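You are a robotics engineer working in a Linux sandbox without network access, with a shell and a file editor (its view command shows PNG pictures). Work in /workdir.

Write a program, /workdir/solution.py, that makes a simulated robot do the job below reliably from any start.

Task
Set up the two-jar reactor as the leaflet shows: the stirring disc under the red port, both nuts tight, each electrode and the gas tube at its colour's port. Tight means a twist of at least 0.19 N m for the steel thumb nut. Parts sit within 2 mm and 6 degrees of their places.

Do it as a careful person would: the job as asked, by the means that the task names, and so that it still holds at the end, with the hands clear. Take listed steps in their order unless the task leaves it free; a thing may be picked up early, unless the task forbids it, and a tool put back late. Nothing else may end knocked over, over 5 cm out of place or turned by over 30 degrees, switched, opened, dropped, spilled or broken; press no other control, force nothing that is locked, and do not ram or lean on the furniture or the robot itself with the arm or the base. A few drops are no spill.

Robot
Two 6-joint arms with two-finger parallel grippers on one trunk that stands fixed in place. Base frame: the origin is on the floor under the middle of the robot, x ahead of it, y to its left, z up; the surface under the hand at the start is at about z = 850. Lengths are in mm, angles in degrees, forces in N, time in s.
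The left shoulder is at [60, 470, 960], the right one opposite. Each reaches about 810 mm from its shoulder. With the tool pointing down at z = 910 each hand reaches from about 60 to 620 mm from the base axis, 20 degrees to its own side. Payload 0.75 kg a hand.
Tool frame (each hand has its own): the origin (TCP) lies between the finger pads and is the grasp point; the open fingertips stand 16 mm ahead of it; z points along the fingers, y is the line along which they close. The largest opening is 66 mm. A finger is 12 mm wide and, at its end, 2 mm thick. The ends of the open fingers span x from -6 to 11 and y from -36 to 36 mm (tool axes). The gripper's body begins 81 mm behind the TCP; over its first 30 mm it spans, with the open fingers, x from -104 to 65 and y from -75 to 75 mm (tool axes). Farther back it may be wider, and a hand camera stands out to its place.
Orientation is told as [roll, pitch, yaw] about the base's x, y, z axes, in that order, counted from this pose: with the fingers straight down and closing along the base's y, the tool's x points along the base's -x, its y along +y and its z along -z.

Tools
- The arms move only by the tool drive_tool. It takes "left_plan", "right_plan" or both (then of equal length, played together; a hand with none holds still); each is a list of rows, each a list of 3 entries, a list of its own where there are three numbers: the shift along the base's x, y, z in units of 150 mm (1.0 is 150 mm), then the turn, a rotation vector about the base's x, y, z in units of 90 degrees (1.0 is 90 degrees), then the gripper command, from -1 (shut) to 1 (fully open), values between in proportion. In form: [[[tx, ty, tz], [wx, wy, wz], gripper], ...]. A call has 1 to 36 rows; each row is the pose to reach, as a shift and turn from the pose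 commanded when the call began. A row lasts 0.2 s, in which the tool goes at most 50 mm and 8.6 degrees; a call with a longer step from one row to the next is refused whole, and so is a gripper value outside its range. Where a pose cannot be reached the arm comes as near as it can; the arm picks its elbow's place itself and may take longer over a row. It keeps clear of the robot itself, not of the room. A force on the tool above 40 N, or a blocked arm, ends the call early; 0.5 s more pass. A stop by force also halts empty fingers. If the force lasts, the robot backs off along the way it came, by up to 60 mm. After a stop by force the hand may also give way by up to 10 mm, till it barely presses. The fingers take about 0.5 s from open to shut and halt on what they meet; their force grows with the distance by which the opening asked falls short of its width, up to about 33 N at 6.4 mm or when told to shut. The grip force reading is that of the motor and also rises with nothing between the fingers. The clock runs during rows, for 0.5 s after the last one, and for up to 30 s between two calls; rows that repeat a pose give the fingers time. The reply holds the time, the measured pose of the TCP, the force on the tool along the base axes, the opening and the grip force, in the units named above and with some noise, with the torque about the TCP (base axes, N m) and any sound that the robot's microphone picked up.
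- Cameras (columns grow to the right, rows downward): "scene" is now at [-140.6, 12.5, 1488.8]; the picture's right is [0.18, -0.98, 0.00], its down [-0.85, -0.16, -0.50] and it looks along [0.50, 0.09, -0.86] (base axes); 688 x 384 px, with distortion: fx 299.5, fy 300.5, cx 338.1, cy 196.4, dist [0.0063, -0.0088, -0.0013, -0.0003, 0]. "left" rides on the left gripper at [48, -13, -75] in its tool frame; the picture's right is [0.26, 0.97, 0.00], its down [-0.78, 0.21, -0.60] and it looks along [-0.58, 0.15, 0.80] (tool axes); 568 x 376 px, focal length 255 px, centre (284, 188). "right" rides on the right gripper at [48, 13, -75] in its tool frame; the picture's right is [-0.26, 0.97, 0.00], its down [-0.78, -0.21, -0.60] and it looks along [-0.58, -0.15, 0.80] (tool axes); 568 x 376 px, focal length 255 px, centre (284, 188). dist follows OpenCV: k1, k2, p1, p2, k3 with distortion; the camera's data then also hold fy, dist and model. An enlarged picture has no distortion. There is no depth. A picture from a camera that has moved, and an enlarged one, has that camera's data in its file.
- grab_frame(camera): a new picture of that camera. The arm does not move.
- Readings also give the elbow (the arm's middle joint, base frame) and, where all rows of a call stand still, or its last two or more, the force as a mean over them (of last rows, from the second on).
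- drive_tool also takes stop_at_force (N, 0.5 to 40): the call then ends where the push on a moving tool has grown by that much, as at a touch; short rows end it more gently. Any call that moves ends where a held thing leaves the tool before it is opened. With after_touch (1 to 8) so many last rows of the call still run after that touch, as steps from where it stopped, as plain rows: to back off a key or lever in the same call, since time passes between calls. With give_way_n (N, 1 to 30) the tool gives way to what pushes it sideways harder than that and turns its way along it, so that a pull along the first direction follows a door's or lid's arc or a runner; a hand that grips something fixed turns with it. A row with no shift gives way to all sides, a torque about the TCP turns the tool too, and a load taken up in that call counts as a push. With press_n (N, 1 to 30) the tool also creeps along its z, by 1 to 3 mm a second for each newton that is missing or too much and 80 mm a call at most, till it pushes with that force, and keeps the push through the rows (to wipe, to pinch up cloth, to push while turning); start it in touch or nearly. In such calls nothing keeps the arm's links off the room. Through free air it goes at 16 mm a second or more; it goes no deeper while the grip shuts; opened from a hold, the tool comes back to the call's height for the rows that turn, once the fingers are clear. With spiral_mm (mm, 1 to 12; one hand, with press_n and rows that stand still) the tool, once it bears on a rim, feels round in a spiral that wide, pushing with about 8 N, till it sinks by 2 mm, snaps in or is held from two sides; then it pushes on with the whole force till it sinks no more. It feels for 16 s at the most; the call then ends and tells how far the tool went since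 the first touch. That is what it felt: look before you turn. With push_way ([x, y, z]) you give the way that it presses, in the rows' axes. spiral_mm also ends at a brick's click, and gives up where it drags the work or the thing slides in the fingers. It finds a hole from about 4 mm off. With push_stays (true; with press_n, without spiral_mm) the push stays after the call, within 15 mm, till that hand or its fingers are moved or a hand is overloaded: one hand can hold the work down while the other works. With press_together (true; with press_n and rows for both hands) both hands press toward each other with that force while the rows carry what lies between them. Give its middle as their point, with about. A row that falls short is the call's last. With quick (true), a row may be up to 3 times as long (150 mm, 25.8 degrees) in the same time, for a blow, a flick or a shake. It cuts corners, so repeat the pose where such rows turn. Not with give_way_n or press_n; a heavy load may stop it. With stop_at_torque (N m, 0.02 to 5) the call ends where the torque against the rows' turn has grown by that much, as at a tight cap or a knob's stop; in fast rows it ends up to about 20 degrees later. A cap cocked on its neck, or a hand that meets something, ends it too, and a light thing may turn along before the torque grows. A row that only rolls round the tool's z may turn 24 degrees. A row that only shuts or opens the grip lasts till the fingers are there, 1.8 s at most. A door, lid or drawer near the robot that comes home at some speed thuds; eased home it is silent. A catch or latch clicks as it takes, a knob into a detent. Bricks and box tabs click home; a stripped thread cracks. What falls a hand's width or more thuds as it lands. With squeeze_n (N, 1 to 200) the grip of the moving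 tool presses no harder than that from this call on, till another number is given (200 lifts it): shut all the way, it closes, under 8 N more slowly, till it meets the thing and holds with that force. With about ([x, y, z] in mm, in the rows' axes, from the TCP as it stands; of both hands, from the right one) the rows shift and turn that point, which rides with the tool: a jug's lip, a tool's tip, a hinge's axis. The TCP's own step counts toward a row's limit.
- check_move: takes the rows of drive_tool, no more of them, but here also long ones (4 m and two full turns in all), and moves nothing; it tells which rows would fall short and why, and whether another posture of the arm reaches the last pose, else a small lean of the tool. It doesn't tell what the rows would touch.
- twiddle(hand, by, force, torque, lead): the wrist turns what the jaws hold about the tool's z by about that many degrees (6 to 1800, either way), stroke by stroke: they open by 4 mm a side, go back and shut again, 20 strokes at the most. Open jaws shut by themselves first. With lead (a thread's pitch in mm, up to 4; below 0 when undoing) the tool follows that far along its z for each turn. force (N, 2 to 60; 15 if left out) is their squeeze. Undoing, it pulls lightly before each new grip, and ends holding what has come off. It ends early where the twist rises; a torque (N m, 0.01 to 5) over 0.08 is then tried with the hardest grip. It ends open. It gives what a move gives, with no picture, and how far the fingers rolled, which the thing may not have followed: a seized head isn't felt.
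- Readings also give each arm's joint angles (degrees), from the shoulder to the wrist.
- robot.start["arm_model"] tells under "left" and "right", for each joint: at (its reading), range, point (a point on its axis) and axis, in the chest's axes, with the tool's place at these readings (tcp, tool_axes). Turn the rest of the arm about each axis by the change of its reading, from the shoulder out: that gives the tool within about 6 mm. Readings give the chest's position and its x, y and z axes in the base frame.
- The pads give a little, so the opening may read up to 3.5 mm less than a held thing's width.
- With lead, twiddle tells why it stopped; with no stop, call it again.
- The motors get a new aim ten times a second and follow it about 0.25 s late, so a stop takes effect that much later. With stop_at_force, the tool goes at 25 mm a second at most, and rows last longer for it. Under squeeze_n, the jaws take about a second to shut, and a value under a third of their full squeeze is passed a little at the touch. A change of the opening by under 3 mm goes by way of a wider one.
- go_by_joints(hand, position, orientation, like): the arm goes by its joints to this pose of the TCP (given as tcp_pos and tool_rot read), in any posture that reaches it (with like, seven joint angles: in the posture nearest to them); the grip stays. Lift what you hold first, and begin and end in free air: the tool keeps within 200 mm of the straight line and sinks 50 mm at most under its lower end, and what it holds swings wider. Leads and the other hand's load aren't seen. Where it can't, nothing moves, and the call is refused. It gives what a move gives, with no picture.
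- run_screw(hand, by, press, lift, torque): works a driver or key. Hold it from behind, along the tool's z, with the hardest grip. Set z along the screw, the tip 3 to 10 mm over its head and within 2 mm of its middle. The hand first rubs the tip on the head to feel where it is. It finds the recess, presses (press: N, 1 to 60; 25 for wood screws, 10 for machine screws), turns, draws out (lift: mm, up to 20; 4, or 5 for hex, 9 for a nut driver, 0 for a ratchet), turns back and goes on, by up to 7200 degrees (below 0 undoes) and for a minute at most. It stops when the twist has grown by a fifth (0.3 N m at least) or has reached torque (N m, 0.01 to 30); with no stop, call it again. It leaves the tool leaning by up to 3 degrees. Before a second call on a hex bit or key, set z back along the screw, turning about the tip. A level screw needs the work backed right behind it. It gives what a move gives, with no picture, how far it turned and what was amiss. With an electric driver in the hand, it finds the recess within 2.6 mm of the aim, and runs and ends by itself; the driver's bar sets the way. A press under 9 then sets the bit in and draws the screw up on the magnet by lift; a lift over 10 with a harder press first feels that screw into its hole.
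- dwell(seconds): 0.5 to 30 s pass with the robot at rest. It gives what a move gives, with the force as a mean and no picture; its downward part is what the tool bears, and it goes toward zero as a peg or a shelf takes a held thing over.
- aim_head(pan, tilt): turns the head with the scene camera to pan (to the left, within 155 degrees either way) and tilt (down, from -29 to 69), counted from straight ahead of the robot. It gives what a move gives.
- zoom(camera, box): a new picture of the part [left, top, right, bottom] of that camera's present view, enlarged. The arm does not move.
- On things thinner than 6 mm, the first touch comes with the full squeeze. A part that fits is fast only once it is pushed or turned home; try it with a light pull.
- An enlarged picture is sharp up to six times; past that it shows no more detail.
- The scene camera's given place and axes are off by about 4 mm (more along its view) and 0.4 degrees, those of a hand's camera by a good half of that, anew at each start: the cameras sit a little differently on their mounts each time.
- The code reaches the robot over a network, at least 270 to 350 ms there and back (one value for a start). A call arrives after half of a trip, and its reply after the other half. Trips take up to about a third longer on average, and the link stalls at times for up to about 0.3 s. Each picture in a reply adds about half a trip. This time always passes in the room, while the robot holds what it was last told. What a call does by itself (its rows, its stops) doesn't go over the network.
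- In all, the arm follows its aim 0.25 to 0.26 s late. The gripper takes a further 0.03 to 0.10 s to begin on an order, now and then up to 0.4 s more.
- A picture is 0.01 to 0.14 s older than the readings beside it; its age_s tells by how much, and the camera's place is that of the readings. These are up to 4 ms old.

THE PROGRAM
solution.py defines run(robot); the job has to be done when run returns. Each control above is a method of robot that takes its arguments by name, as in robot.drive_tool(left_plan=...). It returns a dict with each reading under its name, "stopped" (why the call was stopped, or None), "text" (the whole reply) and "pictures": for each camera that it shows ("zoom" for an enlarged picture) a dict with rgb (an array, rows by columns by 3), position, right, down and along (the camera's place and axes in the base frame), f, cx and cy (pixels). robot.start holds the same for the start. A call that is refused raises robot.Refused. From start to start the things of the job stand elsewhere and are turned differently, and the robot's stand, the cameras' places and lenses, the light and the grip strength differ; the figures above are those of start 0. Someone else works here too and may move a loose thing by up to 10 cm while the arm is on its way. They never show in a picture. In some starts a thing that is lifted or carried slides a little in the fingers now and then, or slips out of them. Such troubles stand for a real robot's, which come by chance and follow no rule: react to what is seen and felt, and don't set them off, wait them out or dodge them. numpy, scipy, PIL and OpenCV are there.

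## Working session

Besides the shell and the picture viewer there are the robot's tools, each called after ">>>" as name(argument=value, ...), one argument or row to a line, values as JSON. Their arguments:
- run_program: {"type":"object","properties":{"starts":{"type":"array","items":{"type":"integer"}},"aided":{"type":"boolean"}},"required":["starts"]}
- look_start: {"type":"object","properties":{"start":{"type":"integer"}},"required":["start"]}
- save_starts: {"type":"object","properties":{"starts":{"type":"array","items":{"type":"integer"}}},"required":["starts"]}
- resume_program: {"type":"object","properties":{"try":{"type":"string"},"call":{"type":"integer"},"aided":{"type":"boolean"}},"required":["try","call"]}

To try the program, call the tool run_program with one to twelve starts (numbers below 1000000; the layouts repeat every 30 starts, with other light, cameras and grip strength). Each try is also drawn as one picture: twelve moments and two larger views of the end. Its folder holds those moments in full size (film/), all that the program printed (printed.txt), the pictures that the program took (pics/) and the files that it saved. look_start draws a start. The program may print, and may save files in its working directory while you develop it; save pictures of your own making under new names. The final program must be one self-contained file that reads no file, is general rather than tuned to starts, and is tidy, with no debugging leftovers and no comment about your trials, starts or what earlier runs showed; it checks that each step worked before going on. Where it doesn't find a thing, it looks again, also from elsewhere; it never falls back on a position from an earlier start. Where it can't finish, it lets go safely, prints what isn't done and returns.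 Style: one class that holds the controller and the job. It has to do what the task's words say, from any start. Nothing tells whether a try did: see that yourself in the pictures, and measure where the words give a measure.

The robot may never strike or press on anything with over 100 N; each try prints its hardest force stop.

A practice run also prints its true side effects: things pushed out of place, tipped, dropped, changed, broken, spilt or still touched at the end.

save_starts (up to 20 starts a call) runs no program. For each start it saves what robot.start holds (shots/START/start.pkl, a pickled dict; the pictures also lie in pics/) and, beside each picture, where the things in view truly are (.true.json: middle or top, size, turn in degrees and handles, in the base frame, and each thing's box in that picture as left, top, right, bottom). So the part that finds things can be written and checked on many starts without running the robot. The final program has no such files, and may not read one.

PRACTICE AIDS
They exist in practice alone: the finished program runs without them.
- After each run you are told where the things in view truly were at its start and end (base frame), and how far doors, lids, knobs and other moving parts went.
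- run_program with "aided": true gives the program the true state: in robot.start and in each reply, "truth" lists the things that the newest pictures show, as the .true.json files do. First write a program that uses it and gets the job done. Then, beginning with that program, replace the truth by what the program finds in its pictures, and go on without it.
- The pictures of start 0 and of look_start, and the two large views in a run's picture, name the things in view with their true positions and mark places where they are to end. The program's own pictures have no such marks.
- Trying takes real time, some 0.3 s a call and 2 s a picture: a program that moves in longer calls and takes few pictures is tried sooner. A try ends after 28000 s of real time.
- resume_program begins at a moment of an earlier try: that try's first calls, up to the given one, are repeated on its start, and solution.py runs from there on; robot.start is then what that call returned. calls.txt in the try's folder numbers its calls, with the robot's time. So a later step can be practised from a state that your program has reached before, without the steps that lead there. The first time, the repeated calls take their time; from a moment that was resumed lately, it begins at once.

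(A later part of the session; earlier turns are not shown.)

```bash
cd /workdir; cat src/c_vision.py src/d_robot.py
```

```text
# ---------------------------------------------------------------- fitting outlines to pictures

DIRECTIONS = spin(Z, np.arange(8) * np.pi / 4)[:, :2, X].astype(np.float32)


def view_of(picture, pose):
    """A picture with its lens, its camera's pose and what hides things in it."""
    return Record(rgb=picture['rgb'], focal=picture['f'], pose=pose, covers=[], maps={},
                  centre=np.array([picture['cx'], picture['cy']]))


def told_pose(picture):
    return framed(np.c_[picture['right'], picture['down'], picture['along']], picture['position'])


def project(view, points):
    local = (points - view.pose[:3, 3]) @ view.pose[:3, :3]
    return view.centre + view.focal * local[..., :2] / np.maximum(local[..., 2:], 1)


def in_frame(view, pixels, border=3):
    return ((pixels > border) & (pixels < np.array(view.rgb.shape[1::-1]) - border)).all(-1)


def edge_field(rgb, blur):
    """Squared colour gradient as a vector of twice its angle, so that its sign doesn't count."""
    smooth = cv2.GaussianBlur(np.sqrt(rgb.astype(np.float32) + 8), (0, 0), blur)
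    gx, gy = (cv2.Scharr(smooth, cv2.CV_32F, k, 1 - k, scale=1 / 32) for k in (1, 0))
    add = np.ones((1, 3), np.float32)
    return np.dstack([cv2.transform(gx * gx - gy * gy, add), cv2.transform(2 * gx * gy, add)])


def edges(view, blur):
    """The view's edge field in units of its grain."""
    if blur not in view.maps:
        field = edge_field(view.rgb, blur)
        view.maps[blur] = field / (6 * np.median(norm(field[::3, ::3], axis=2)) + 1e-4 / blur ** 2)
    return view.maps[blur]


def softened(field):
    """An edge field in which all clear edges count alike."""
    return field / (np.hypot(field[..., :1], field[..., 1:]) + 2)


def doubled(normals):
    x, y = normals[..., 0], normals[..., 1]
    return np.stack([x * x - y * y, 2 * x * y], -1)


def sample(image, pixels, method=cv2.INTER_LINEAR):
    pixels = pixels.astype(np.float32)
    return cv2.remap(image, pixels[..., 0], pixels[..., 1], method)


def contour(view, bodies, others=()):
    """Points and tangents of the bodies' outlines that show in the view."""
    eye = view.pose[:3, 3]
    points, tangents = [], []
    for b in bodies:
        p, t = outline(b.solids, point(inv(b.pose), *eye))
        points.append(carry(b.pose, p))
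        tangents.append(t @ b.pose[:3, :3].T)
    points, tangents = np.vstack(points), np.vstack(tangents)
    shown = in_frame(view, project(view, points))
    shown[shown] = ~hidden([*bodies, *others, *view.covers], eye, points[shown])
    return points[shown], tangents[shown]


def pixel_normals(view, points, tangents):
    pixels = project(view, points)
    along = unit(project(view, points + .01 * tangents) - pixels)
    return pixels, along[..., ::-1] * [-1, 1]


def edge_peaks(view, pixels, normals, reach, blur):
    """Offsets and strengths of the edges that cross the normals within reach."""
    steps = np.arange(-reach, reach + .1, .5)
    field = sample(edges(view, blur), pixels[:, None] + steps[:, None] * normals[:, None],
                   cv2.INTER_CUBIC)
    across = (field * doubled(normals)[:, None]).sum(2)
    before, at, after = across[:, :-2], across[:, 1:-1], across[:, 2:]
    peak = (at > before) & (at >= after) & (at > .75 * norm(field[:, 1:-1], axis=2))
    offset = steps[1:-1] + .25 * (before - after) / np.minimum(before - 2 * at + after, -1e-9)
    at = np.where(peak, at, 0)
    return np.where(peak, offset, 0), at / (at + 1.5) * (1 + .15 * np.log1p(at ** .5))


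def edges_within(view, reach):
    """For each of 8 directions, the clearest edge across it within reach pixels."""
    if ('within', reach) not in view.maps:
        field = softened(edges(view, 1.))
        planes = np.maximum(DIRECTIONS @ field.reshape(-1, 2).T, 0).reshape(8, *field.shape[:2])
        form = cv2.getStructuringElement(cv2.MORPH_ELLIPSE, (2 * reach + 1,) * 2)
        planes = np.array([cv2.dilate(plane ** 2, form) for plane in planes])
        planes -= .4 * planes.mean(0)
        planes[:, [0, -1]] = planes[:, :, [0, -1]] = planes.mean()
        view.maps['within', reach] = planes
    return view.maps['within', reach]


def pixel_slopes(view, points, normals, pivot):
    """How far each pixel moves along its normal when the points shift and turn about pivot."""
    local = (points - view.pose[:3, 3]) @ view.pose[:3, :3]
    ray = np.c_[normals, -(normals * local[:, :2]).sum(1) / local[:, 2]] * view.focal / local[:, 2:]
    ray = ray @ view.pose[:3, :3].T
    return np.c_[ray, np.cross(points - pivot, ray)]


def motion(step, pivot):
    return nudged(shift(*pivot), step) @ shift(*-pivot)


def moved(bodies, T):
    return [body(b.name, b.solids, T @ b.pose, b.clear) for b in bodies]


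def rough_step(view, bodies, pivot, cov, others=()):
    """Searches the view for the bodies as far as cov allows, with ever narrower tolerance."""
    points, tangents = contour(view, bodies, others)
    if len(points) < 8:
        return np.zeros(6)
    dice = np.random.default_rng(0)
    keep = dice.permutation(len(points))[:250]
    points, normals = points[keep], pixel_normals(view, points[keep], tangents[keep])[1]
    direction = (doubled(normals) @ DIRECTIONS.T).argmax(1)
    root = np.linalg.cholesky(cov)
    slopes = pixel_slopes(view, points, normals, pivot) @ root / len(points) ** .5
    sizes, ways = np.linalg.svd(slopes, full_matrices=False)[1:]
    best, scatter = np.zeros((1, 6)), np.full(6, 1.2)
    for reach in (9, 6, 4, 3, 2, 1):
        if reach > max(sizes[0], 1):
            continue
        count = int(min(60 * len(best) ** .5 * np.maximum(2 * scatter * sizes / reach, 1).prod(), 5000))
        tries = np.r_[best, np.resize(best, (count, 6)) + scatter * dice.normal(size=(count, 6))]
        steps = tries @ ways @ root.T
        turns = Rotation.from_rotvec(steps[:, 3:]).as_matrix()
        pixels = project(view, (points - pivot) @ turns.swapaxes(1, 2) + steps[:, None, :3] + pivot)
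        u, v = (np.clip(pixels[..., k] + .5, 0, view.rgb.shape[1 - k] - 1).astype(int) for k in (0, 1))
        score = edges_within(view, reach)[direction, v, u].mean(1) - .002 * (tries ** 2).sum(1)
        best = tries[np.argsort(-score)[:5 * reach]]
        scatter = np.minimum(.4 * reach / sizes, .6)
    return best[0] @ ways @ root.T


FINE = ((4, 1.), (2.5, 1.), (1.5, .7))
COARSE = ((5, 1.2),) + FINE


def fit(views, bodies, pivot, cov, others=(), step=np.zeros(6), rounds=FINE):
    """The rigid step about pivot that lays the bodies' outlines on the views' edges.

    cov tells how far off the bodies may be. The result holds the step, its covariance, the share
    of the outline that lies on an edge, and the number of outline points in view.
    """
    prior = inv(cov)
    for reach, blur in rounds:
        T = motion(step, pivot)
        found = []
        for view in views:
            points, tangents = contour(view, moved(bodies, T), others)
            if len(points):
                pixels, normals = pixel_normals(view, points, tangents)
                found.append((view, carry(inv(T), points), pixels, normals,
                              *edge_peaks(view, pixels, normals, reach + 1, blur)))
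        for width in reach * np.array([.7, .5, .35]):
            T = motion(step, pivot)
            weight, pull, matched, count = prior.copy(), -prior @ step, 0., 0
            for view, points, pixels, normals, offsets, strengths in found:
                points = carry(T, points)
                misses = offsets - ((project(view, points) - pixels) * normals).sum(1)[:, None]
                trust = strengths / (1 + (misses / width) ** 2) ** 2
                pick = np.arange(len(points)), trust.argmax(1)
                slopes = pixel_slopes(view, points, normals, pivot + step[:3])
                weighted = slopes.T * trust[pick] / (4 * width) ** 2
                weight += weighted @ slopes
                pull += weighted @ misses[pick]
                near = abs(misses[pick]) < max(1, view.focal / 700)
                matched += np.minimum(strengths[pick], 1) @ near
                count += len(points)
            step = step + np.linalg.solve(weight, pull)
    return Record(step=step, cov=inv(weight), score=matched / max(count, 1), count=count)


def search(views, bodies, pivot, cov, others=()):
    """Like fit, for bodies that may be many pixels off in the first view."""
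    step = rough_step(views[0], bodies, pivot, cov, others)
    return fit(views, bodies, pivot, cov, others, step, COARSE)


def votes(view, bodies, spots, tile, shades=(), most=60):
    """The share of the bodies' outline that lies on edges when they are shifted to each spot."""
    field = softened(edges(view, 1.))
    shares = np.zeros(len(spots))
    tiles = spots[:, :2] // tile @ [1, 1000]
    for here in (tiles == k for k in np.unique(tiles)):
        centre = spots[here].mean(0)
        eye = view.pose[:3, 3] - centre
        points, tangents = (np.vstack(a) for a in zip(*(outline(b.solids, eye) for b in bodies)))
        shown = np.flatnonzero(~hidden([*bodies, *shades], eye, points))
        shown = shown[np.linspace(0, len(shown) - 1, min(most, len(shown))).astype(int)]
        normals = doubled(pixel_normals(view, points[shown] + centre, tangents[shown])[1])
        pixels = project(view, points[shown] + spots[here, None])
        shares[here] = (sample(field, pixels) * normals).sum(2).mean(1)
    return shares


def board_place(view, bodies, shades):
    """Where the work frame's origin lies in the base frame, by a view of the scene camera."""
    spots = np.stack(np.meshgrid(np.arange(150, 620, 5.), np.arange(-300, 400, 5.), MAT_HEIGHT),
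                     -1).reshape(-1, 3)
    origin = spots[votes(view, bodies, spots, 120, shades, 500).argmax()]
    T = shift(*origin)
    found = fit([view], moved(bodies, T), origin, spread((5, 5, 3), .4), moved(shades, T))
    return origin + found.step[:3], found.score


# ---------------------------------------------------------------- finding the loose parts

def ground_grid(step):
    """Points on the mat and on the table around it."""
    x, y = np.meshgrid(np.arange(-150, 300, step), np.arange(-560, 620, step))
    spots = np.c_[x.ravel(), y.ravel(), np.zeros(x.size)]
    spots[:, Z] = np.where(past_mat(spots)[0] < 0, 0, TABLE)
    return spots


def past_mat(spots):
    """How far spots lie outside the mat, and the way out across its nearest edge."""
    over = spots @ MAT.normals[[0, 1, 3, 4]].T - MAT.bounds[[0, 1, 3, 4]]
    return over.max(-1), MAT.normals[[0, 1, 3, 4]][over.argmax(-1)]


def in_sight(view, spots, things, height=10.):
    """Which spots the view shows from near enough and steeply enough."""
    eye, tops = view.pose[:3, 3], spots + height * UP
    rays = eye - tops
    shown = in_frame(view, project(view, tops), 8) & (rays[:, Z] > .55 * norm(rays, axis=1))
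    shown[shown] = ~hidden([*things, *view.covers], eye, tops[shown])
    return shown


def colour_mask(rgb, colour):
    hue, saturation, value = cv2.split(cv2.cvtColor(rgb, cv2.COLOR_RGB2HSV))
    low, high, least = HUES[colour]
    return ((hue.astype(int) - low) % 180 <= (high - low) % 180) & (saturation > least) & (value > 40)


def on_plane(view, pixels, height):
    rays = np.c_[(pixels - view.centre) / view.focal, np.ones(len(pixels))] @ view.pose[:3, :3].T
    return view.pose[:3, 3] + rays * (height - view.pose[Z, 3]) / np.minimum(rays[:, Z:], -1e-6)


def blobs(view, colour, height, least, most):
    """The middles of patches of a colour, of an area between least and most, at a height."""
    stats, middles = cv2.connectedComponentsWithStats(
        colour_mask(view.rgb, colour).astype(np.uint8))[2:]
    spots = on_plane(view, middles[1:], height)
    areas = stats[1:, cv2.CC_STAT_AREA] * (norm(spots - view.pose[:3, 3], axis=1) / view.focal) ** 2
    return spots[(areas > least) & (areas < most)]


def hints(view, name, things):
    """Places where the view may show a part that stands on the ground, the likeliest first."""
    spots = ground_grid(2.)
    top = skin(SHAPES[name], 8)[:, Z].max()
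    spots = spots[in_sight(view, spots, [], top)]
    shares = votes(view, [part(name, np.eye(4))], spots, 60)
    found = []
    order = np.argsort(-shares)[:(shares > LOOKS[name].hint).sum()]
    order = order[in_sight(view, spots[order], things, top)]
    while len(order):
        found.append((shares[order[0]], spots[order[0]]))
        order = order[norm(spots[order] - spots[order[0]], axis=1) > .7 * GRIPS[name].width]
    return found


# ---------------------------------------------------------------- the robot at work

class Trouble(Exception):
    """A step didn't go as it should."""


class Reactor:
    """Drives the two arms through the steps of the leaflet."""

    def __init__(self, robot):
        self.robot = robot
        self.reply = robot.start
        self.arms = [self.new_arm(name) for name in SIDES]
        self.board = body('board', BOARD)
        self.stand = body('stand', STAND)
        self.shades = [body('rack', RACK_SHADE), body('leaflet', LEAFLET, LEAFLET_POSE)]
        self.ground = np.full(CELLS, TABLE, np.float32)
        self.mapped = None, None
        self.loose = []
        self.placed = []
        self.todo = list(STEPS)
        self.note(robot.start)
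        for arm in self.arms:
            picture = robot.start['pictures'][arm.name]
            arm.aim = arm.read
            arm.told_mount = inv(shift(*arm.shoulder) @ arm.read) @ told_pose(picture)

    def new_arm(self, name):
        start = self.robot.start
        shoulder = np.add(start['chest position'], start['arm_model'][name]['point'][1])
        return Record(name=name, side=SIDES[name], shoulder=shoulder, base=None, read=None,
                      errors=np.zeros(39), cov=np.diag(ERROR_SIZES ** 2), seen_at=np.zeros(6),
                      mount=camera_mount(SIDES[name]), tip=np.eye(4), opening=WIDEST,
                      width=WIDEST, force=np.zeros(3), lag=np.zeros(6), held=None, parked=False,
                      calibrated=False)

    # ------------------------------------------------------------ readings and the arms' model

    def note(self, reply):
        self.reply = reply
        for arm in self.arms:
            turn = Rotation.from_euler('xyz', reply[arm.name + '_tool_rot'], degrees=True)
            place = reply[arm.name + '_tcp_pos'] - arm.shoulder
            arm.read = framed(turn.as_matrix() @ DOWN[:3, :3], place)
            arm.width = reply[arm.name + '_grip_width']
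            arm.force = np.array(reply[arm.name + '_wrist_force'])
            arm.twist = -arm.read[:3, Z] @ reply[arm.name + '_wrist_torque']
        return reply

    def tool(self, arm, joints=None):
        """Where the tool truly is in the work frame, now or at these joint readings."""
        joints = inverse(arm.read) if joints is None else joints
        return arm.base @ forward(joints, arm.errors)[0] @ arm.tip

    def rough_joints(self, arm, tools):
        return inverse(inv(arm.base @ shift(*arm.errors[SHIFTS][:3])) @ tools) - arm.errors[OFFSETS]

    def joints_for(self, arm, tool):
        """The joint readings at which the tool truly has this pose."""
        joints = self.rough_joints(arm, tool)
        goal = inv(arm.base) @ tool @ inv(arm.tip)
        scale = np.array([1, 1, 1, 200, 200, 200])
        for _ in range(6):
            pose, slopes = forward(joints, arm.errors)
            J = slopes[:, OFFSETS] * scale[:, None]
            joints = joints + np.linalg.solve(J.T @ J + 30 * np.eye(6),
                                              J.T @ (gap(goal, pose) * scale))
        return joints

    def reading_for(self, arm, tool):
        return forward(self.joints_for(arm, tool))[0]

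    # ------------------------------------------------------------ moving

    def drive(self, arm, steps, **options):
        """One call with a row for each step, a shift and a turn from the pose last commanded."""
        rows = [[list(step[:3] / 150), list(step[3:] / (90 * DEG)), 2 * arm.opening / WIDEST - 1]
                for step in steps]
        self.note(self.robot.drive_tool(**{arm.name + '_plan': rows}, **options))
        arm.aim = arm.read if self.reply['stopped'] else nudged(arm.aim, steps[-1])
        return self.reply['stopped']

    def send(self, arm, path, rest=0, eager=10, **options):
        """Drives through poses as the arm reads them; tells why it was stopped, if it was.

        A joint trails its command by FRICTION_LAG, so one that turns round gets that much extra,
        the sooner the more eager the move is.
        """
        path = list(path) + [path[-1]] * rest
        while path:
            joints = start = inverse(arm.read)
            steps, lag = [], arm.lag
            for pose in path[:36]:
                if steps and norm(gap(pose, arm.read)[3:]) > 120 * DEG:
                    break
                lag = np.clip(lag + eager * (inverse(pose) - joints), -FRICTION_LAG, FRICTION_LAG)
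                joints = inverse(pose)
                steps.append(gap(forward(joints + lag - arm.lag)[0], arm.read))
            del path[:len(steps)]
            stopped = self.drive(arm, steps, **options)
            end = inverse(arm.read)
            short = np.where(abs(end - start) > .5 * DEG, 0, joints - end)
            arm.lag = np.clip(lag + short, -FRICTION_LAG, FRICTION_LAG)
            if stopped:
                return stopped
            if path:
                path = stepped(straight(arm.read, path[0]), 30) + path[1:]
        return None

    def glide(self, arm, goal, pace=25, **options):
        """Moves the tool straight to goal, by pace mm a row at the most."""
        path = stepped(straight(arm.read, self.reading_for(arm, goal)), pace)
        return self.send(arm, path, **options)

    def settle(self, arm, goal, across=1., along=1.5, tries=5, pace=12):
        """Glides to goal again and again, till friction has left the tool near enough to it."""
        for _ in range(tries):
            miss = gap(goal, self.tool(arm))
            if norm(miss[:2]) < across and abs(miss[Z]) < along and norm(miss[3:]) < 1.5 * DEG:
                return True
            if self.glide(arm, goal, pace, eager=10 if norm(miss[:3]) > 3 else .7):
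                break
        return False

    def grip(self, arm, opening, **options):
        arm.opening = float(np.clip(opening, 0, WIDEST))
        self.drive(arm, [np.zeros(6)] * 2, **options)

    def terrain(self, without=None, things=None):
        """The height map of the things as they stand, or of those given."""
        things = [b for b in things or [self.stand, *self.loose, *self.placed] if b is not without]
        key = [b.pose.round(1).tolist() for b in things]
        if key != self.mapped[0]:
            self.mapped = key, widened(piled(self.ground, things))
        return self.mapped[1]

    def strain(self, arm, tools):
        """How ill the arm takes these tool poses: 0 at ease, infinite out of reach."""
        joints = self.rough_joints(arm, tools)
        low, high = JOINT_RANGE
        spare = np.minimum(joints - low, high - joints) / DEG
        spare[..., 2] -= np.maximum(-arm.errors[2], 0) / DEG
        cost = (np.maximum(1 - spare / [20, 15, 25, 90, 30, 40], 0) ** 2) @ [9, 9, 12, 9, 12, 9]
        return np.where(spare.min(-1) < 0, np.inf, cost)

    def posture_cost(self, arm, tools, opening, terrain):
        """Strain and lack of room at each of these tool poses."""
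        cost = self.strain(arm, tools)
        possible = np.isfinite(cost)
        points, wish = hand_points(opening)
        room = clearance(terrain, carry(tools[possible], points), .6 * (wish - 4))
        share = np.minimum(room / wish, 1).min(-1, initial=1)
        cost[possible] += np.where(share < .3, np.inf, 80 * (1 - share) ** 2)
        return cost

    def climb(self, arm, tool, height):
        """The way from a pose up to a height, drawn in where the arm's reach demands it."""
        wrist = point(tool, z=-LINKS[5, Z]) - arm.base[:3, 3]
        reach = max(norm(wrist), EASY_REACH)

        def way(t):
            rise = t * max(height - tool[Z, 3], 0)
            excess = norm(wrist[:2]) - max(reach ** 2 - (wrist[Z] + rise) ** 2, 0) ** .5
            return shift(*-max(excess, 0) * unit(wrist[:2]), rise) @ tool
        return way

    def climbing_room(self, arm, tool, height, points, terrain):
        """The least room of the points where that way leaves the vertical."""
        tools = np.array(list(map(self.climb(arm, tool, height), np.linspace(0, 1, 16))))
        tools = tools[norm(tools[:, :2, 3] - tool[:2, 3], axis=1) > 1]
        return clearance(terrain, carry(tools, points)).min(initial=MARGINS[-1])

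    def travel(self, arm, goal, pace=35):
        """Takes the tool to goal over everything that stands in the way."""
        if arm.parked:
            for other in self.arms:
                if other is not arm:
                    self.park(other)
        arm.parked = False
        terrain = self.terrain()
        points = hand_points(max(arm.opening, arm.width))[0]
        if arm.held:
            points = np.r_[points, carry(arm.held.pose, skin(arm.held.solids, 8))]

        def room(tools):
            spots = carry(np.array(tools), points)
            return sum(clearance(terrain, spots, below).min() for below in (0, 8, 20))

        start = self.tool(arm)
        wanted = min(room([start]), room([goal]))
        best = None
        for height in np.arange(min(start[Z, 3], goal[Z, 3]), 360, 20):
            up, down = self.climb(arm, start, height), self.climb(arm, goal, height)
            first, last = self.joints_for(arm, up(1)), self.joints_for(arm, down(1))
            swing = np.linspace(first, last, 3 + int(abs(last - first).max() / .06))
            tools = [self.tool(arm, q) for q in swing]
            length = norm(np.diff([t[:3, 3] for t in tools], axis=0), axis=1).sum()
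            lack = (3 * MARGINS[-1] if length > 60 else wanted) - room(tools)
            if best is None or lack < best[0]:
                best = lack, up, first, last, down
            if lack <= 0:
                break
        _, up, first, last, down = best
        path = (stepped(lambda t: self.reading_for(arm, up(t)), pace, 0)
                + stepped(lambda t: forward(first + t * (last - first))[0], pace)
                + stepped(lambda t: self.reading_for(arm, down(1 - t)), pace * .7, 0))
        stopped = self.send(arm, path)
        if stopped:
            raise Trouble('the %s arm was stopped on its way' % arm.name)

    def park(self, arm):
        """Takes the hand up and out to its own side."""
        if not arm.parked:
            self.travel(arm, arm.base @ shift(270, 30 * arm.side, 210) @ DOWN)
            arm.parked = True

    # ------------------------------------------------------------ looking

    def picture(self, arm, points=None):
        """A view of the hand's camera; with points, enlarged to the part that holds them."""
        if points is None:
            picture = self.robot.grab_frame(camera=arm.name)['pictures'][arm.name]
            arm.read = shift(*-arm.shoulder) @ told_pose(picture) @ inv(arm.told_mount)
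        else:
            whole = view_of(self.robot.start['pictures'][arm.name], self.tool(arm) @ arm.mount)
            size = np.array(whole.rgb.shape[1::-1])
            pixels = np.clip(project(whole, points), 0, size)
            half = size * np.clip(((np.ptp(pixels, axis=0) + 14) / size).max(), 1 / 6, 1) / 2
            middle = np.clip((pixels.min(0) + pixels.max(0)) / 2, half, size - half)
            box = np.clip(np.r_[middle - half, middle + half], 0, np.r_[size, size])
            picture = self.robot.zoom(camera=arm.name, box=box.tolist())['pictures']['zoom']
        return self.aimed(arm, view_of(picture, None))

    def aimed(self, arm, view):
        """The view with its pose and its covers set from where the hand now is."""
        tool = self.tool(arm)
        view.pose = tool @ arm.mount
        view.covers = [body('fingers', finger_covers(arm.width), tool)]
        return view

    def landmarks(self):
        return [self.board, self.stand] + [b for b in self.placed if b.name == 'lid']

    def things(self, *without):
        every = [self.board, self.stand, *self.shades, *self.loose, *self.placed]
        return [b for b in every if not any(b is w for w in without)]

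    def look(self, arm):
        """Takes a picture and calibrates the arm by the board and the stand in it."""
        view = self.picture(arm)
        joints = inverse(arm.read)
        keep = np.ones(39)
        keep[REMAINDER] = np.exp(-norm(joints - arm.seen_at) / .5)
        arm.errors = arm.errors * keep
        arm.cov = arm.cov * np.outer(keep, keep) + np.diag((1 - keep ** 2) * ERROR_SIZES ** 2)
        arm.seen_at = joints

        view = self.aimed(arm, view)
        pose, slopes = forward(joints, arm.errors)
        pose = arm.base @ pose
        expected = slopes @ arm.cov @ slopes.T
        marks = self.landmarks()
        others = self.things(*marks) + (moved([arm.held], self.tool(arm)) if arm.held else [])
        found = search([view], marks, pose[:3, 3], expected, others)
        view.found = found
        if found.count > 40 and found.score > (.5 if arm.calibrated else .62):
            arm.calibrated = True
            seen = inv(arm.base) @ inv(motion(found.step, pose[:3, 3])) @ pose
            before = arm.errors
            for _ in range(3):
                pose, slopes = forward(joints, arm.errors)
                gain = arm.cov @ slopes.T @ inv(slopes @ arm.cov @ slopes.T)
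                arm.errors = before + gain @ (gap(seen, pose) + slopes @ (arm.errors - before))
            gained = np.eye(39) - gain @ slopes
            arm.cov = gained @ arm.cov @ gained.T + gain @ found.cov @ gain.T
        return self.aimed(arm, view)

    def find_fingers(self, arm, views):
        """Learns from views with the fingers open where the fingertips lie from the camera."""
        nominal = camera_mount(arm.side)
        views = [Record(**{**vars(view), 'pose': nominal, 'covers': []}) for view in views]
        fingers = [body('fingers', finger_edges(arm.width))]
        found = search(views, fingers, nominal[:3, 3], spread(2.2, .15))
        arm.tip = motion(found.step, nominal[:3, 3])
        arm.mount = inv(arm.tip) @ nominal
        return found

    def vantage(self, arm, target, distance, like=DOWN):
        """A free tool pose, turned much like like, that points at target from that far."""
        yaws, tilts = np.meshgrid(np.arange(-180, 180, 15) * DEG, np.arange(-40, 61, 10) * DEG)
        turns = np.r_[[framed(like[:3, :3], (0, 0, 0))],
                      spin(Z, yaws.ravel()) @ spin(Y, -tilts.ravel()) @ DOWN]
        unlike = Rotation.from_matrix(turns[:, :3, :3] @ like[:3, :3].T).magnitude() / DEG
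        terrain, things = self.terrain(), self.things()
        options = []
        for farther in (0, 30, 70):
            tools = shift(*target) @ turns @ shift(z=-distance - farther)
            cost = self.posture_cost(arm, shift(z=-8) @ tools, WIDEST, terrain)
            cost += unlike / 4 + (lean(turns @ DOWN) / 15) ** 2 + farther / 8
            options += [(c, tool) for c, tool in zip(cost, tools) if np.isfinite(c)]
        options.sort(key=lambda option: option[0])
        for _, tool in options[:150]:
            eye = (tool @ arm.mount)[:3, 3]
            if not hidden(things, eye, np.array([target + 22 * unit(eye - target)]))[0]:
                return tool
        return None

    def find_stand(self):
        """Sets the work frame from the scene camera, with the hands out of its way."""
        for arm in self.arms:
            arm.base = shift(*arm.shoulder - [350, 0, MAT_HEIGHT])
            self.glide(arm, self.climb(arm, self.tool(arm), 300)(1), 30)
            self.park(arm)
        height, width = self.robot.start['pictures']['scene']['rgb'].shape[:2]
        picture = self.robot.zoom(camera='scene', box=[0, 0, width, height])['pictures']['zoom']
        view = view_of(picture, told_pose(picture))
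        origin, score = board_place(view, [self.board, self.stand], self.shades)
        for arm in self.arms:
            arm.base = shift(*arm.shoulder - origin)
        bases = [body('base', [tube(105, -110, -50), tube(70, -50, 60)], arm.base)
                 for arm in self.arms]
        self.ground = piled(self.ground, [self.board, self.shades[1], *bases])
        self.mapped = None, None
        return origin, score
```

```bash
cd /workdir; cat src/e_handling.py; cat dev/wrap.py
```

```text
    # ------------------------------------------------------------ picking

    def plan(self, thing, step, terrain=None):
        """The easiest way to take a thing and to lower it into the seat of a step."""
        g = GRIPS[thing.name]
        turns = spin(Z, np.arange(0, 360, 180 if thing.name in LONG_PARTS else 15) * DEG)
        opening = min(g.width + 10, WIDEST)
        terrain = terrain or self.terrain(without=thing)
        seat = self.stand.pose @ step.seat
        low = shift(z=step.depth + 5 if thing.name == 'disc' else 0)
        lift, hover = shift(z=self.rise(thing)), shift(z=step.depth + HOVER)
        best = Record(cost=np.inf)
        for tilt in sorted(np.arange(-g.lean, g.lean + 1, 5), key=abs):
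            hold = grasp(thing.name, tilt * DEG)
            picks, places = thing.pose @ turns @ hold, seat @ turns @ hold
            points = np.r_[hand_points(opening)[0], carry(inv(hold), skin(thing.solids, 8))]
            for arm in self.arms:
                if (tilt / 15) ** 2 > best.cost:
                    return best
                taking = (self.posture_cost(arm, picks, opening, terrain)
                          + self.strain(arm, lift @ picks) / 2)
                if taking.min() > best.cost - 1e-6:
                    continue
                giving = (self.posture_cost(arm, low @ places, opening - 4, terrain)
                          + self.strain(arm, hover @ places))
                costs = taking[:, None] + giving + (tilt / 15) ** 2
                if thing.name == 'lid':
                    costs[0, 1] = costs[1, 0] = np.inf
                i, j = np.unravel_index(costs.argmin(), costs.shape)
                if costs[i, j] < best.cost:
                    room = min(self.climbing_room(arm, tool, 330, points, terrain)
                               for tool in (lift @ picks[i], hover @ places[j]))
                    cost = costs[i, j] + (np.interp(room, [0, 9], [40, 0]) if room > 0 else np.inf)
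                    if cost < best.cost:
                        best = Record(arm=arm, thing=thing, cost=cost, hold=hold, turn=turns[i],
                                      tilt=tilt, seat=step.seat @ turns[j], depth=step.depth,
                                      opening=opening)
        return best

    def scene_at(self, step):
        """The things as they will stand when a step comes."""
        before = self.todo[:[s is step for s in self.todo].index(True)]
        gone = {s.name for s in before} - {step.name}
        return ([self.stand, *self.placed] + [b for b in self.loose if b.name not in gone]
                + [part(s.name, self.stand.pose @ s.seat) for s in before])

    def detour(self, thing, step):
        """The easiest way to a place from which the thing is easily taken for its step."""
        now, later = self.terrain(thing), self.terrain(thing, self.scene_at(step))
        if thing.name == 'lid':
            spots = [place('lid', inv(self.stand.pose) @ shift(LID_CLEAR_X, thing.pose[Y, 3]), 0)]
        elif thing.name in PORTS:
            spots = [place(thing.name, LID_SEAT @ shift(*PORTS['blue'], LID_TOP - 72), 72)]
        else:
            poses = [shift(*spot) for spot in SPARE_SPOTS]
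            spots = [place(thing.name, inv(self.stand.pose) @ pose, 0) for pose in poses
                     if clearance(now, carry(shift(z=1) @ pose, skin(thing.solids, 8))).min() > 8]
        best = Record(cost=np.inf)
        for spot in spots:
            onward = self.plan(part(thing.name, self.stand.pose @ spot.seat), step, later)
            if onward.cost < min(best.cost, AWKWARD):
                way = self.plan(thing, spot, now)
                way.cost += onward.cost
                best = way if way.cost < best.cost else best
        return best

    def rise(self, thing):
        """How far a thing has to be lifted to be free of what it stands in."""
        foot = extent(thing)[:, Z].min()
        return RACK_TOP + 10 - foot if thing.name in (*PORTS, 'bridge') else 30

    def examine(self, arm, thing, like):
        """Looks at a thing from close by and corrects its pose; tells whether it is there."""
        centre = middle(thing)
        centre[Z] = extent(thing)[:, Z].max() - 8
        arm.opening = WIDEST
        self.travel(arm, self.vantage(arm, centre, 70 if thing.name != 'lid' else 110, like))
        self.look(arm)
        view = self.picture(arm, extent(thing))
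        cov = spread((6, 6, .6), (.3, .3, 5)) if thing.name == 'lid' else spread((3, 3, .6), (.6, .6, 2))
        found = search([view], [thing], centre, cov, self.things(thing))
        thing.pose = motion(found.step, centre) @ thing.pose
        self.trace('examine', view, [thing], found)
        return found.score > .25

    def pick(self, thing, way):
        """Grips the thing and lifts it free."""
        arm, g = way.arm, GRIPS[thing.name]
        goal = thing.pose @ way.turn @ way.hold
        over = self.overhang(thing, goal) + 5
        arm.opening = way.opening
        self.travel(arm, shift(z=over + 8) @ goal)
        self.settle(arm, shift(z=over) @ goal, 1.5, 4)
        self.glide(arm, shift(z=3) @ goal, 8)
        self.settle(arm, goal, 1.2, 1., 6)
        self.grip(arm, 0)
        self.trace('grip', gap(self.tool(arm), goal), arm.width)
        if not g.width - 5 < arm.width < g.width + 2:
            self.grip(arm, way.opening)
            self.glide(arm, shift(z=over + 10) @ goal)
            raise Trouble('the fingers missed the ' + thing.name)
        held = inv(self.tool(arm)) @ thing.pose @ way.turn
        held[Y, 3] -= point(held, z=g.floor + g.depth)[Y]
        arm.held = part(thing.name, held)
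        self.loose = [b for b in self.loose if b is not thing]
        self.glide(arm, shift(z=self.rise(thing)) @ self.tool(arm), 8)

    def overhang(self, thing, tool):
        """How far the tool has to rise for its fingertips to be level with the thing's top."""
        tips = carry(tool, hand_points(GRIPS[thing.name].width)[0])[:, Z].min()
        return max(extent(thing)[:, Z].max() - tips, 0)

    # ------------------------------------------------------------ placing

    def measure_held(self, arm, view):
        """Corrects the pose of the held part in the hand; tells whether it was seen there."""
        tool = self.tool(arm)
        thing, = moved([arm.held], tool)
        pivot = point(tool, PAD_MIDDLE, 0, 10)
        cov = turned_spread(spread((1.5, .4, 1.5), (1, 3, .7)), tool)
        found = search([view], [thing], pivot, cov, self.things())
        thing.pose = motion(found.step, pivot) @ thing.pose
        self.trace('held', view, [thing], found)
        arm.held.pose = inv(tool) @ thing.pose
        return found.score > .25

    def hosts(self):
        """The uppermost things of the reactor, which the next part goes into."""
        lid = [b for b in self.placed if b.name in ('lid', 'bushing')]
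        return lid + [self.stand]

    def peek(self, arm, over, marks):
        """A tool pose near over, and turned like it, from which the marks show past the part."""
        offsets = np.stack(np.meshgrid(*[np.arange(-90, 91, 15.)] * 2, (0, 25)), -1).reshape(-1, 3)
        view = view_of(self.robot.start['pictures'][arm.name], over @ arm.mount)
        spots = (marks - offsets[:, None]).reshape(-1, 3)
        covers = [body('fingers', finger_covers(arm.width), over), *moved([arm.held], over)]
        shown = in_frame(view, project(view, spots), 15) & ~hidden(covers, view.pose[:3, 3], spots)
        tools = np.array([shift(*offset) @ over for offset in offsets])
        room = clearance(self.terrain(), carry(tools, extent(arm.held)), 8).min(1)
        costs = (self.posture_cost(arm, tools, arm.width, self.terrain()) + 100 * (room < 9)
                 + norm(offsets, axis=1) / 6 - 40 * shown.reshape(len(offsets), -1).mean(1))
        return tools[costs.argmin()] if np.isfinite(costs.min()) else over

    def find_seat(self, arm, seat, marks):
        """The seat as this hand sees it; follows the stand if that has slid."""
        hosts, middle = self.hosts(), marks.mean(0)
        others = self.things(*hosts) + (moved([arm.held], self.tool(arm)) if arm.held else [])
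        wide = self.look(arm)
        close = self.picture(arm, np.r_[marks + [20, 20, 0], marks - [20, 20, 0]])
        found = search([wide, close], hosts, middle, spread((2.5, 2.5, .4), (.15, .15, 1)), others)
        self.trace('host', close, moved(hosts, motion(found.step, middle)), found)
        if found.count < 30 or found.score < .45:
            return seat
        slide = motion(found.step * [1, 1, 0, 0, 0, 1], middle)
        if norm(found.step[:2]) + 100 * abs(found.step[5]) > 1.5:
            for thing in [self.stand, *self.placed]:
                thing.pose = slide @ thing.pose
        return shift(z=found.step[Z]) @ slide @ seat

    def line_up(self, arm, seat, depth):
        """Brings the held part over its seat; gives the seat as this hand sees it."""
        marks = carry(shift(z=depth) @ seat, mouth_marks(arm.held.name))
        hover = shift(z=depth + HOVER)
        self.travel(arm, self.peek(arm, hover @ seat @ inv(arm.held.pose), marks), 30)
        if not self.measure_held(arm, self.picture(arm, carry(self.tool(arm), extent(arm.held)))):
            raise Trouble('the %s is not seen in the hand' % arm.held.name)
        seat = self.find_seat(arm, seat, marks)
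        self.travel(arm, hover @ seat @ inv(arm.held.pose), 20)
        return seat

    def downward(self, arm):
        """The true way down, in the axes of the readings."""
        lower = self.reading_for(arm, shift(z=-5) @ self.tool(arm))
        return unit(lower[:3, 3] - arm.read[:3, 3]).tolist()

    def miss(self, arm, seat):
        """How far the held part is from its seat."""
        return gap(self.tool(arm) @ arm.held.pose, seat)

    def press(self, arm, force, rows=5, **options):
        stopped = self.send(arm, [arm.read] * rows, press_n=force, push_way=self.downward(arm),
                            **options)
        return stopped

    def sink(self, arm, seat, drop):
        """Lowers the held part by drop and steers it toward the axis of its seat."""
        step = self.miss(arm, seat) * [-.8, -.8, 0, 0, 0, -.8] - [0, 0, drop, 0, 0, 0]
        tool = self.tool(arm)
        return self.glide(arm, motion(step, (tool @ arm.held.pose)[:3, 3]) @ tool, 4, eager=0)

    def insert(self, arm, seat, mouths):
        """Lowers the held part into its seat, slowly at the heights where it enters an opening.

        Where it bears on a rim, it is lifted and set down again a little to one side.
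        """
        start = mouths[0] + 9
        self.settle(arm, shift(z=start) @ seat @ inv(arm.held.pose), 1.2, 3, 3)
        heading = np.arctan2(*self.tool(arm)[1::-1, X])
        for peck in PECKS:
            aim = shift(*point(spin(Z, heading), *peck)) @ seat
            height, slack = self.miss(arm, seat)[Z], 0.
            for _ in range(40):
                mouth = max([m for m in mouths if m - 2.5 < height], default=-9)
                drop = np.clip(min(height - mouth - 6, height + 1), 2.2, 12)
                if self.sink(arm, aim, drop):
                    raise Trouble('the %s met something hard' % arm.held.name)
                before, height = height, self.miss(arm, seat)[Z]
                slack = max(slack + drop - (before - height), 0) if before - height < .5 * drop else 0
                self.trace('down', self.miss(arm, aim), slack, arm.force)
                if slack > (6 if min(abs(height - np.array(mouths))) < 2.5 or height < 3 else 13):
                    break
            self.drive(arm, [np.array([0, 0, slack - 1, 0, 0, 0])])
            if height < 3:
                return
            self.trace('stall', self.picture(arm, carry(self.tool(arm), extent(arm.held))), moved([arm.held], self.tool(arm)))
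            self.settle(arm, shift(z=height + 8) @ aim @ inv(arm.held.pose), 3, 2.5, 3)
        raise Trouble('the %s does not go in' % arm.held.name)

    def release(self, arm, play=8):
        """Opens the fingers and lifts them off the part; gives the part as it was left."""
        thing, = moved([arm.held], self.tool(arm))
        self.grip(arm, GRIPS[thing.name].width + play)
        arm.held = None
        tool = self.tool(arm)
        self.glide(arm, shift(z=self.overhang(thing, tool) + 12) @ tool, 8)
        return thing

    def drop_in(self, arm, seat, depth):
        """Lowers the disc into the jar as far as the fingers fit."""
        fingers = carry(inv(arm.held.pose), hand_points(GRIPS['disc'].width + 1.5)[0])
        dip = fingers[norm(fingers[:, :2], axis=1) > JAR_BORE - 1, Z].min() - 1
        goal = shift(z=depth - dip) @ seat @ inv(arm.held.pose)
        self.settle(arm, shift(z=dip) @ goal, 1, 3, 3)
        self.glide(arm, shift(z=4) @ goal, 6)
        self.settle(arm, goal, .6, 1.5, 6)
        self.trace('over', self.miss(arm, seat), arm.force, dip)

    def nut_grip(self, arm, seat):
        """The most upright tool pose on a nut that the arm reaches."""
        outward = np.arctan2(*(seat[:2, 3] - arm.base[:2, 3])[::-1])
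        for tilt in np.arange(0, 30) * DEG:
            tool = (shift(*point(seat, z=9)) @ spin(Z, outward) @ spin(Y, -tilt) @ DOWN
                    @ shift(z=3.5 - FINGER_TIP))
            if self.joints_for(arm, shift(z=8) @ tool)[2] > JOINT_RANGE[0, 2] + DEG:
                break
        return tool

    def command(self, arm, pose):
        """Sets the commanded pose outright, so that it is known exactly."""
        turn = Rotation.from_matrix(pose[:3, :3] @ DOWN[:3, :3].T).as_euler('xyz', degrees=True)
        self.note(self.robot.go_by_joints(
            hand=arm.name, position=list(pose[:3, 3] + arm.shoulder), orientation=list(turn),
            like=self.reply[arm.name + '_joint angles']))
        arm.aim = pose

    def roll(self, arm, angle, pace, **options):
        """Turns the last joint alone to an angle, by pace a row; tells how far, and any stop."""
        start, aim = inverse(arm.read)[5], arm.aim
        turns = np.linspace(0, angle - start, 2 + int(abs(angle - start) / pace))
        stopped = self.drive(arm, [np.r_[0, 0, 0, turn * aim[:3, Z]] for turn in turns], **options)
        turned = inverse(arm.read)[5] - start
        if stopped:
            self.drive(arm, [gap(aim @ spin(Z, turned), arm.aim)])
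        return turned, stopped

    def centre(self, arm, goal):
        """Shifts the tool to the place of goal, without turning it."""
        for _ in range(4):
            miss = gap(goal, self.tool(arm))[:3]
            if norm(miss[:2]) < 1.2 and abs(miss[Z]) < 1.5:
                break
            self.drive(arm, [np.r_[miss * share, 0, 0, 0] for share in (.5, 1)])

    def screw_on(self, arm, seat):
        """Runs the nut that sits on its stud down to the lid, and tightens it."""
        tool = self.nut_grip(arm, seat)
        arm.opening = GRIPS['nut'].width + 9
        self.travel(arm, shift(z=30) @ tool)
        self.command(arm, shift(z=5) @ arm.read)
        self.trace('commanded', gap(arm.read, arm.aim))
        self.settle(arm, shift(z=24) @ tool, 2, 5, 3)
        self.glide(arm, shift(z=8) @ tool, 6)
        self.trace('regrip', lean(tool @ DOWN), gap(self.tool(arm), tool), gap(arm.read, arm.aim))
        self.checkpoint()
        swing = min(np.arcsin(min(6 / max(lean(tool @ DOWN), 1), 1)) * 1.6, 140 * DEG)
        height = NUT_DROP
        for stroke in range(int(4500 * DEG / swing / 2)):
            self.roll(arm, -swing, 23 * DEG)
            self.trace('back', gap(self.tool(arm), tool), arm.twist)
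            self.centre(arm, shift(z=.7 * height) @ tool)
            if stroke % 3 == 0:
                self.trace('nut', self.picture(arm, carry(seat, skin(SHAPES['nut'], 8))), [part('nut', shift(z=height) @ seat)])
                self.truth_now('nut')
            self.grip(arm, GRIPS['nut'].width - 4.5)
            self.trace('gripped', gap(self.tool(arm), tool), arm.width, arm.force, self.reply[arm.name + '_gripper_force'])
            turned, stopped = self.roll(arm, swing, 18 * DEG, stop_at_torque=.15)
            height = max(height - PITCH * turned / (2 * np.pi), 0)
            self.trace('turned', turned / DEG, height, gap(self.tool(arm), tool), arm.twist, arm.force, stopped)
            self.grip(arm, GRIPS['nut'].width + 9)
            if stopped and height < 2:
                break
        self.roll(arm, -30 * DEG, 23 * DEG)
        self.centre(arm, tool)
        self.grip(arm, 0)
        self.checkpoint()
        for _ in range(30):
            self.drive(arm, [np.r_[0, 0, 0, 2 * DEG * arm.aim[:3, Z]]] * 3)
            self.trace('tight', inverse(arm.read)[5] / DEG, inverse(arm.aim)[5] / DEG, arm.twist, self.reply['stopped'])
            if abs(arm.twist) > .42:
                break
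        self.drive(arm, [np.r_[0, 0, 0, -2 * DEG * arm.aim[:3, Z]]])
        self.grip(arm, GRIPS['nut'].width + 9)
        self.trace('nut', self.picture(arm, carry(seat, skin(SHAPES['nut'], 8))), [part('nut', seat)])
        self.truth_now('nut', 'lid')
        self.glide(arm, shift(z=30) @ self.tool(arm), 8)

    def pull_out(self, lid):
        """Draws the lid away from the rack, with the shut fingertips hooked in its ports in turn."""
        for _ in range(4):
            ports = carry(lid.pose, np.array([[*at, LID_TOP] for at in PORTS.values()]))
            ports = [min(end, key=lambda port: port[X]) for end in (ports[:2], ports[2:])]
            other, port = sorted(ports, key=lambda port: port[X])
            pull = shift(max(LID_CLEAR_X - 16 - port[X], -45))
            if pull[X, 3] > -7:
                return
            yaws, tilts = np.meshgrid(np.arange(-30, 31, 10) * DEG, np.arange(25, 46, 5) * DEG)
            tools = (shift(*port) @ spin(Z, yaws.ravel()) @ spin(Y, -tilts.ravel()) @ DOWN
                     @ shift(1 - FINGER_EDGE, 0, -FINGER_TIP))
            terrain = self.terrain(without=lid)
            costs = [self.posture_cost(arm, tools, 0, terrain) + (abs(yaws) + tilts).ravel() * 5
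                     + self.posture_cost(arm, pull @ tools, 0, terrain) for arm in self.arms]
            k, i = np.unravel_index(np.argmin(costs), np.shape(costs))
            arm, tool = self.arms[k], tools[i]
            self.trace('pull', arm.name, tool, costs[k][i], pull)
            arm.opening = 0
            self.travel(arm, shift(z=12) @ tool)
            self.settle(arm, shift(z=2) @ tool, 1, 2, 3)
            self.press(arm, 4)
            self.trace('pressed', gap(self.tool(arm), tool), arm.force)
            tool = self.tool(arm)
            path = stepped(straight(arm.read, self.reading_for(arm, pull @ tool)), 4)
            self.send(arm, path, 1, press_n=4, push_way=self.downward(arm))
            drawn = gap(self.tool(arm), tool)[:3]
            self.trace('pulled', drawn, arm.force, self.reply['stopped'])
            self.glide(arm, shift(z=20) @ self.tool(arm), 8)
            swing = np.cross(port - other, drawn)[Z] / norm(port - other) ** 2
            lid.pose = motion([0, 0, 0, 0, 0, swing], other) @ lid.pose
            if not self.examine(arm, lid, DOWN):
                raise Trouble('the lid is not where it was')
            self.trace('lid', lid.pose);self.truth_now('lid')

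    def take(self, way):
        arm, thing = way.arm, way.thing
        self.trace('plan', thing.name, arm.name, way.tilt, way.cost, way.seat)
        if not self.examine(arm, thing, thing.pose @ way.turn @ way.hold):
            raise Trouble('the %s is not where it was' % thing.name)
        self.pick(thing, way)
        self.checkpoint()

    def set_aside(self, way):
        """Takes a thing and puts it down on a spare spot."""
        self.take(way)
        arm, seat = way.arm, self.stand.pose @ way.seat
        self.travel(arm, shift(z=HOVER) @ seat @ inv(arm.held.pose), 30)
        self.measure_held(arm, self.picture(arm, carry(self.tool(arm), extent(arm.held))))
        self.glide(arm, shift(z=3) @ seat @ inv(arm.held.pose), 5)
        self.settle(arm, shift(z=-.8) @ seat @ inv(arm.held.pose), 2, 1.2, 3)
        thing = self.release(arm)
        self.loose.append(part(thing.name, shift(*thing.pose[:2, 3]) @ framed(seat[:3, :3], (0, 0, 0))))

    def make_room(self):
        """Moves the small parts that the growing reactor would shut in."""
        for thing in [b for b in self.loose if b.name in ('nut', 'bushing')]:
            steps = [s for s in self.todo if s.name == thing.name]
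            cost = min(self.plan(thing, step, self.terrain(thing, self.scene_at(step))).cost
                       for step in steps)
            if cost > AWKWARD:
                way = self.detour(thing, steps[-1])
                if way.cost < cost:
                    self.set_aside(way)

    def carry_out(self, step):
        things = self.find(step.name)
        if step.name == 'lid':
            self.pull_out(things[0])
        way = min((self.plan(thing, step) for thing in things), key=lambda way: way.cost)
        if way.cost > AWKWARD:
            other = min((self.detour(thing, step) for thing in things), key=lambda way: way.cost)
            if other.cost + 15 < way.cost:
                self.set_aside(other)
                way = self.plan(self.loose[-1], step)
        if way.cost == np.inf:
            raise Trouble('no way to take a ' + step.name)
        arm = way.arm
        self.take(way)
        seat = self.line_up(arm, self.stand.pose @ way.seat, step.depth)
        if step.name == 'disc':
            self.drop_in(arm, seat, step.depth)
            self.release(arm, 1.5)
        elif step.name == 'nut':
            self.insert(arm, shift(z=NUT_DROP) @ seat, [step.depth - NUT_DROP])
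            self.release(arm)
            self.screw_on(arm, seat)
        else:
            self.insert(arm, seat, [step.depth, SECOND_MOUTH.get(step.name, step.depth)])
            self.release(arm)
        self.placed.append(part(step.name, self.stand.pose @ way.seat))
        self.look(arm)

    def trace(self, *items):
        pass

    def checkpoint(self):
        pass
import sys,pickle,time,os
sys.path.insert(0,'/workdir/dev')
from job import *
import job,lay
np.set_printoptions(precision=1,suppress=True,linewidth=250,floatmode='fixed')
NAMES={'cell jar':'jar','stirring disc':'disc','sealing collar':'collar','cell lid':'lid','steel thumb nut':'nut','bushing':'bushing','working electrode':'red','reference electrode':'green','counter electrode':'yellow','gas tube':'blue','salt bridge':'bridge'}
class Proxy:
    def __init__(s,robot): s.r=robot;s.start=robot.start;s.Refused=robot.Refused;s.n=0;s.truth={};s.f=open('calls.log','w');s.t=0;s.pics=0;s.keep(robot.start)
    def keep(s,r):
        s.now=r.get('truth') or []
        if isinstance(s.now,dict): s.now=s.now.get('things',[])
        for t in s.now: s.truth[(t['name'],tuple(np.round(np.array(t['centre'])/1)))]=t
    def __getattr__(s,k):
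        def call(**kw):
            s.n+=1;r=getattr(s.r,k)(**kw);s.keep(r);s.t=r.get('time_s',s.t);s.pics+=bool(r.get('pictures'))
            print(s.n,s.t,k,{a:(len(b) if 'plan' in a else b) for a,b in kw.items()},r['stopped'],'|',' / '.join(l for l in r['text'].split('\n') if not l.startswith(('left_','right_','chest','head','time_s')))[:600],file=s.f,flush=True)
            return r
        return call
def fmt(x):
    if isinstance(x,np.ndarray):
        if x.shape==(6,): x=x*[1,1,1,57.3,57.3,57.3]
        if x.shape==(4,4): x=np.r_[x[:3,3],Rotation.from_matrix(x[:3,:3]).as_euler('xyz',degrees=True)]
        return '['+' '.join('%.1f'%v for v in x.ravel())+']'
    if isinstance(x,Record) and hasattr(x,'score'): return 'sc %.2f n %d %s'%(x.score,x.count,fmt(x.step))
    if isinstance(x,float): return '%.2f'%x
    return str(x)
def overlay(view,bodies,others=()):
    img=view.rgb.copy()
    for u in project(view,contour(view,bodies,others)[0]): cv2.circle(img,(int(u[0]*16),int(u[1]*16)),12,(255,0,255),-1,cv2.LINE_AA,4)
    return img
class Dev(Reactor):
    def __init__(s,robot,state=None):
        s.log=open('log.txt','w');os.makedirs('ov',exist_ok=True);s.views=[]
        if state is None: super().__init__(Proxy(robot))
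        else:
            s.robot=Proxy(robot);d=pickle.load(open(state,'rb'));s.robot.n=d.pop('n');s.robot.start=d.pop('start');s.__dict__.update(d)
    def checkpoint(s):
        d={k:v for k,v in s.__dict__.items() if k not in('robot','log','views')};d['mapped']=(None,None);d['n']=s.robot.n;d['start']=s.robot.start
        pickle.dump(d,open('ck%d.pkl'%s.robot.n,'wb'));s.trace('checkpoint')
    def trace(s,tag,*items):
        items=list(items)
        if items and hasattr(items[0],'rgb'):
            v,b=items[:2];items=items[2:];cv2.imwrite('ov/%03d_%s.jpg'%(s.robot.n,tag),overlay(v,b)[...,::-1],[1,90])
            s.views.append(dict(n=s.robot.n,tag=tag,pose=v.pose,focal=v.focal,centre=v.centre,covers=v.covers,bodies=[(x.name,x.pose) for x in b]));pickle.dump(s.views,open('views.pkl','wb'))
        print(s.robot.n,'%.0fs'%s.robot.t,tag,*map(fmt,items),file=s.log,flush=True)
    def look(s,arm):
        v=super().look(arm);s.trace('look',v,s.landmarks(),arm.name[0],v.found);return v
    def true_parts(s,origin):
        out=[]
        for t in s.robot.truth.values():
            if t['name'] in NAMES:
                n=NAMES[t['name']];c=np.array(t['centre'])-origin;h=skin(SHAPES[n],8)[:,2].max()
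                T=shift(c[0],c[1],t['foot_top_z'][0]-856 if not t['tilt'] else c[2]-h/2)@spin(Z,(t['yaw']+90)*DEG if n in LONG_PARTS else 0)
                if not any(b.name==n and norm(b.pose[:2,3]-T[:2,3])<6 for b in out): out.append(part(n,T))
        return out
    def truth_now(s,*names):
        s.trace('truth',[(NAMES.get(t['name'],t['name']),fmt(np.array(t['centre'])-s.org),t['tilt']) for t in s.robot.now if NAMES.get(t['name'],t['name']) in names])
COVER=body('cover',[block((-100,-400,0),(130,400,135))],clear=True)
class Aided(Dev):
    def survey(s):
        for arm in s.arms:
            views=[]
            for x,y in SURVEY[arm.name]:
                s.loose=[COVER]
                s.travel(arm,s.vantage(arm,np.array([x,y,0.]),200));s.loose=[];views.append(s.look(arm))
                if len(views) in(3,7): s.trace('fingers',s.find_fingers(arm,views[-3:]))
        s.org=np.r_[lay.stand(list(s.robot.truth.values())),856]
        s.loose=s.true_parts(s.org);s.checkpoint()
    def find(s,name): return [b for b in s.loose if b.name==name]
    def refresh(s,name):
        s.robot.truth={k:t for k,t in enumerate(s.robot.now)}
        new=[b for b in s.true_parts(s.org) if b.name==name and b.pose[2,3]<8 and (abs(b.pose[0,3])>30 or abs(b.pose[1,3])>100)]
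        if new: s.loose=[b for b in s.loose if b.name!=name]+new
    def go(s,until=0,room=True):
        if room: s.make_room()
        while len(s.todo)>until:
            for k in range(2):
                try: s.carry_out(s.todo[0]);break
                except Trouble as e:
                    s.trace('trouble',e);print(s.todo[0].name,e)
                    for arm in s.arms:
                        if arm.held and arm.width>3:
                            s.travel(arm,shift(-70,150*arm.side,3)@inv(arm.held.pose));s.release(arm)
                        arm.held=None
                    s.refresh(s.todo[0].name)
                    if not s.find(s.todo[0].name): break
            s.truth_now(s.todo.pop(0).name,'jar stand');s.checkpoint()
        for arm in s.arms: s.park(arm)
        print(s.robot.n,'calls',s.robot.pics,'pics cpu %.0f'%time.process_time())
```

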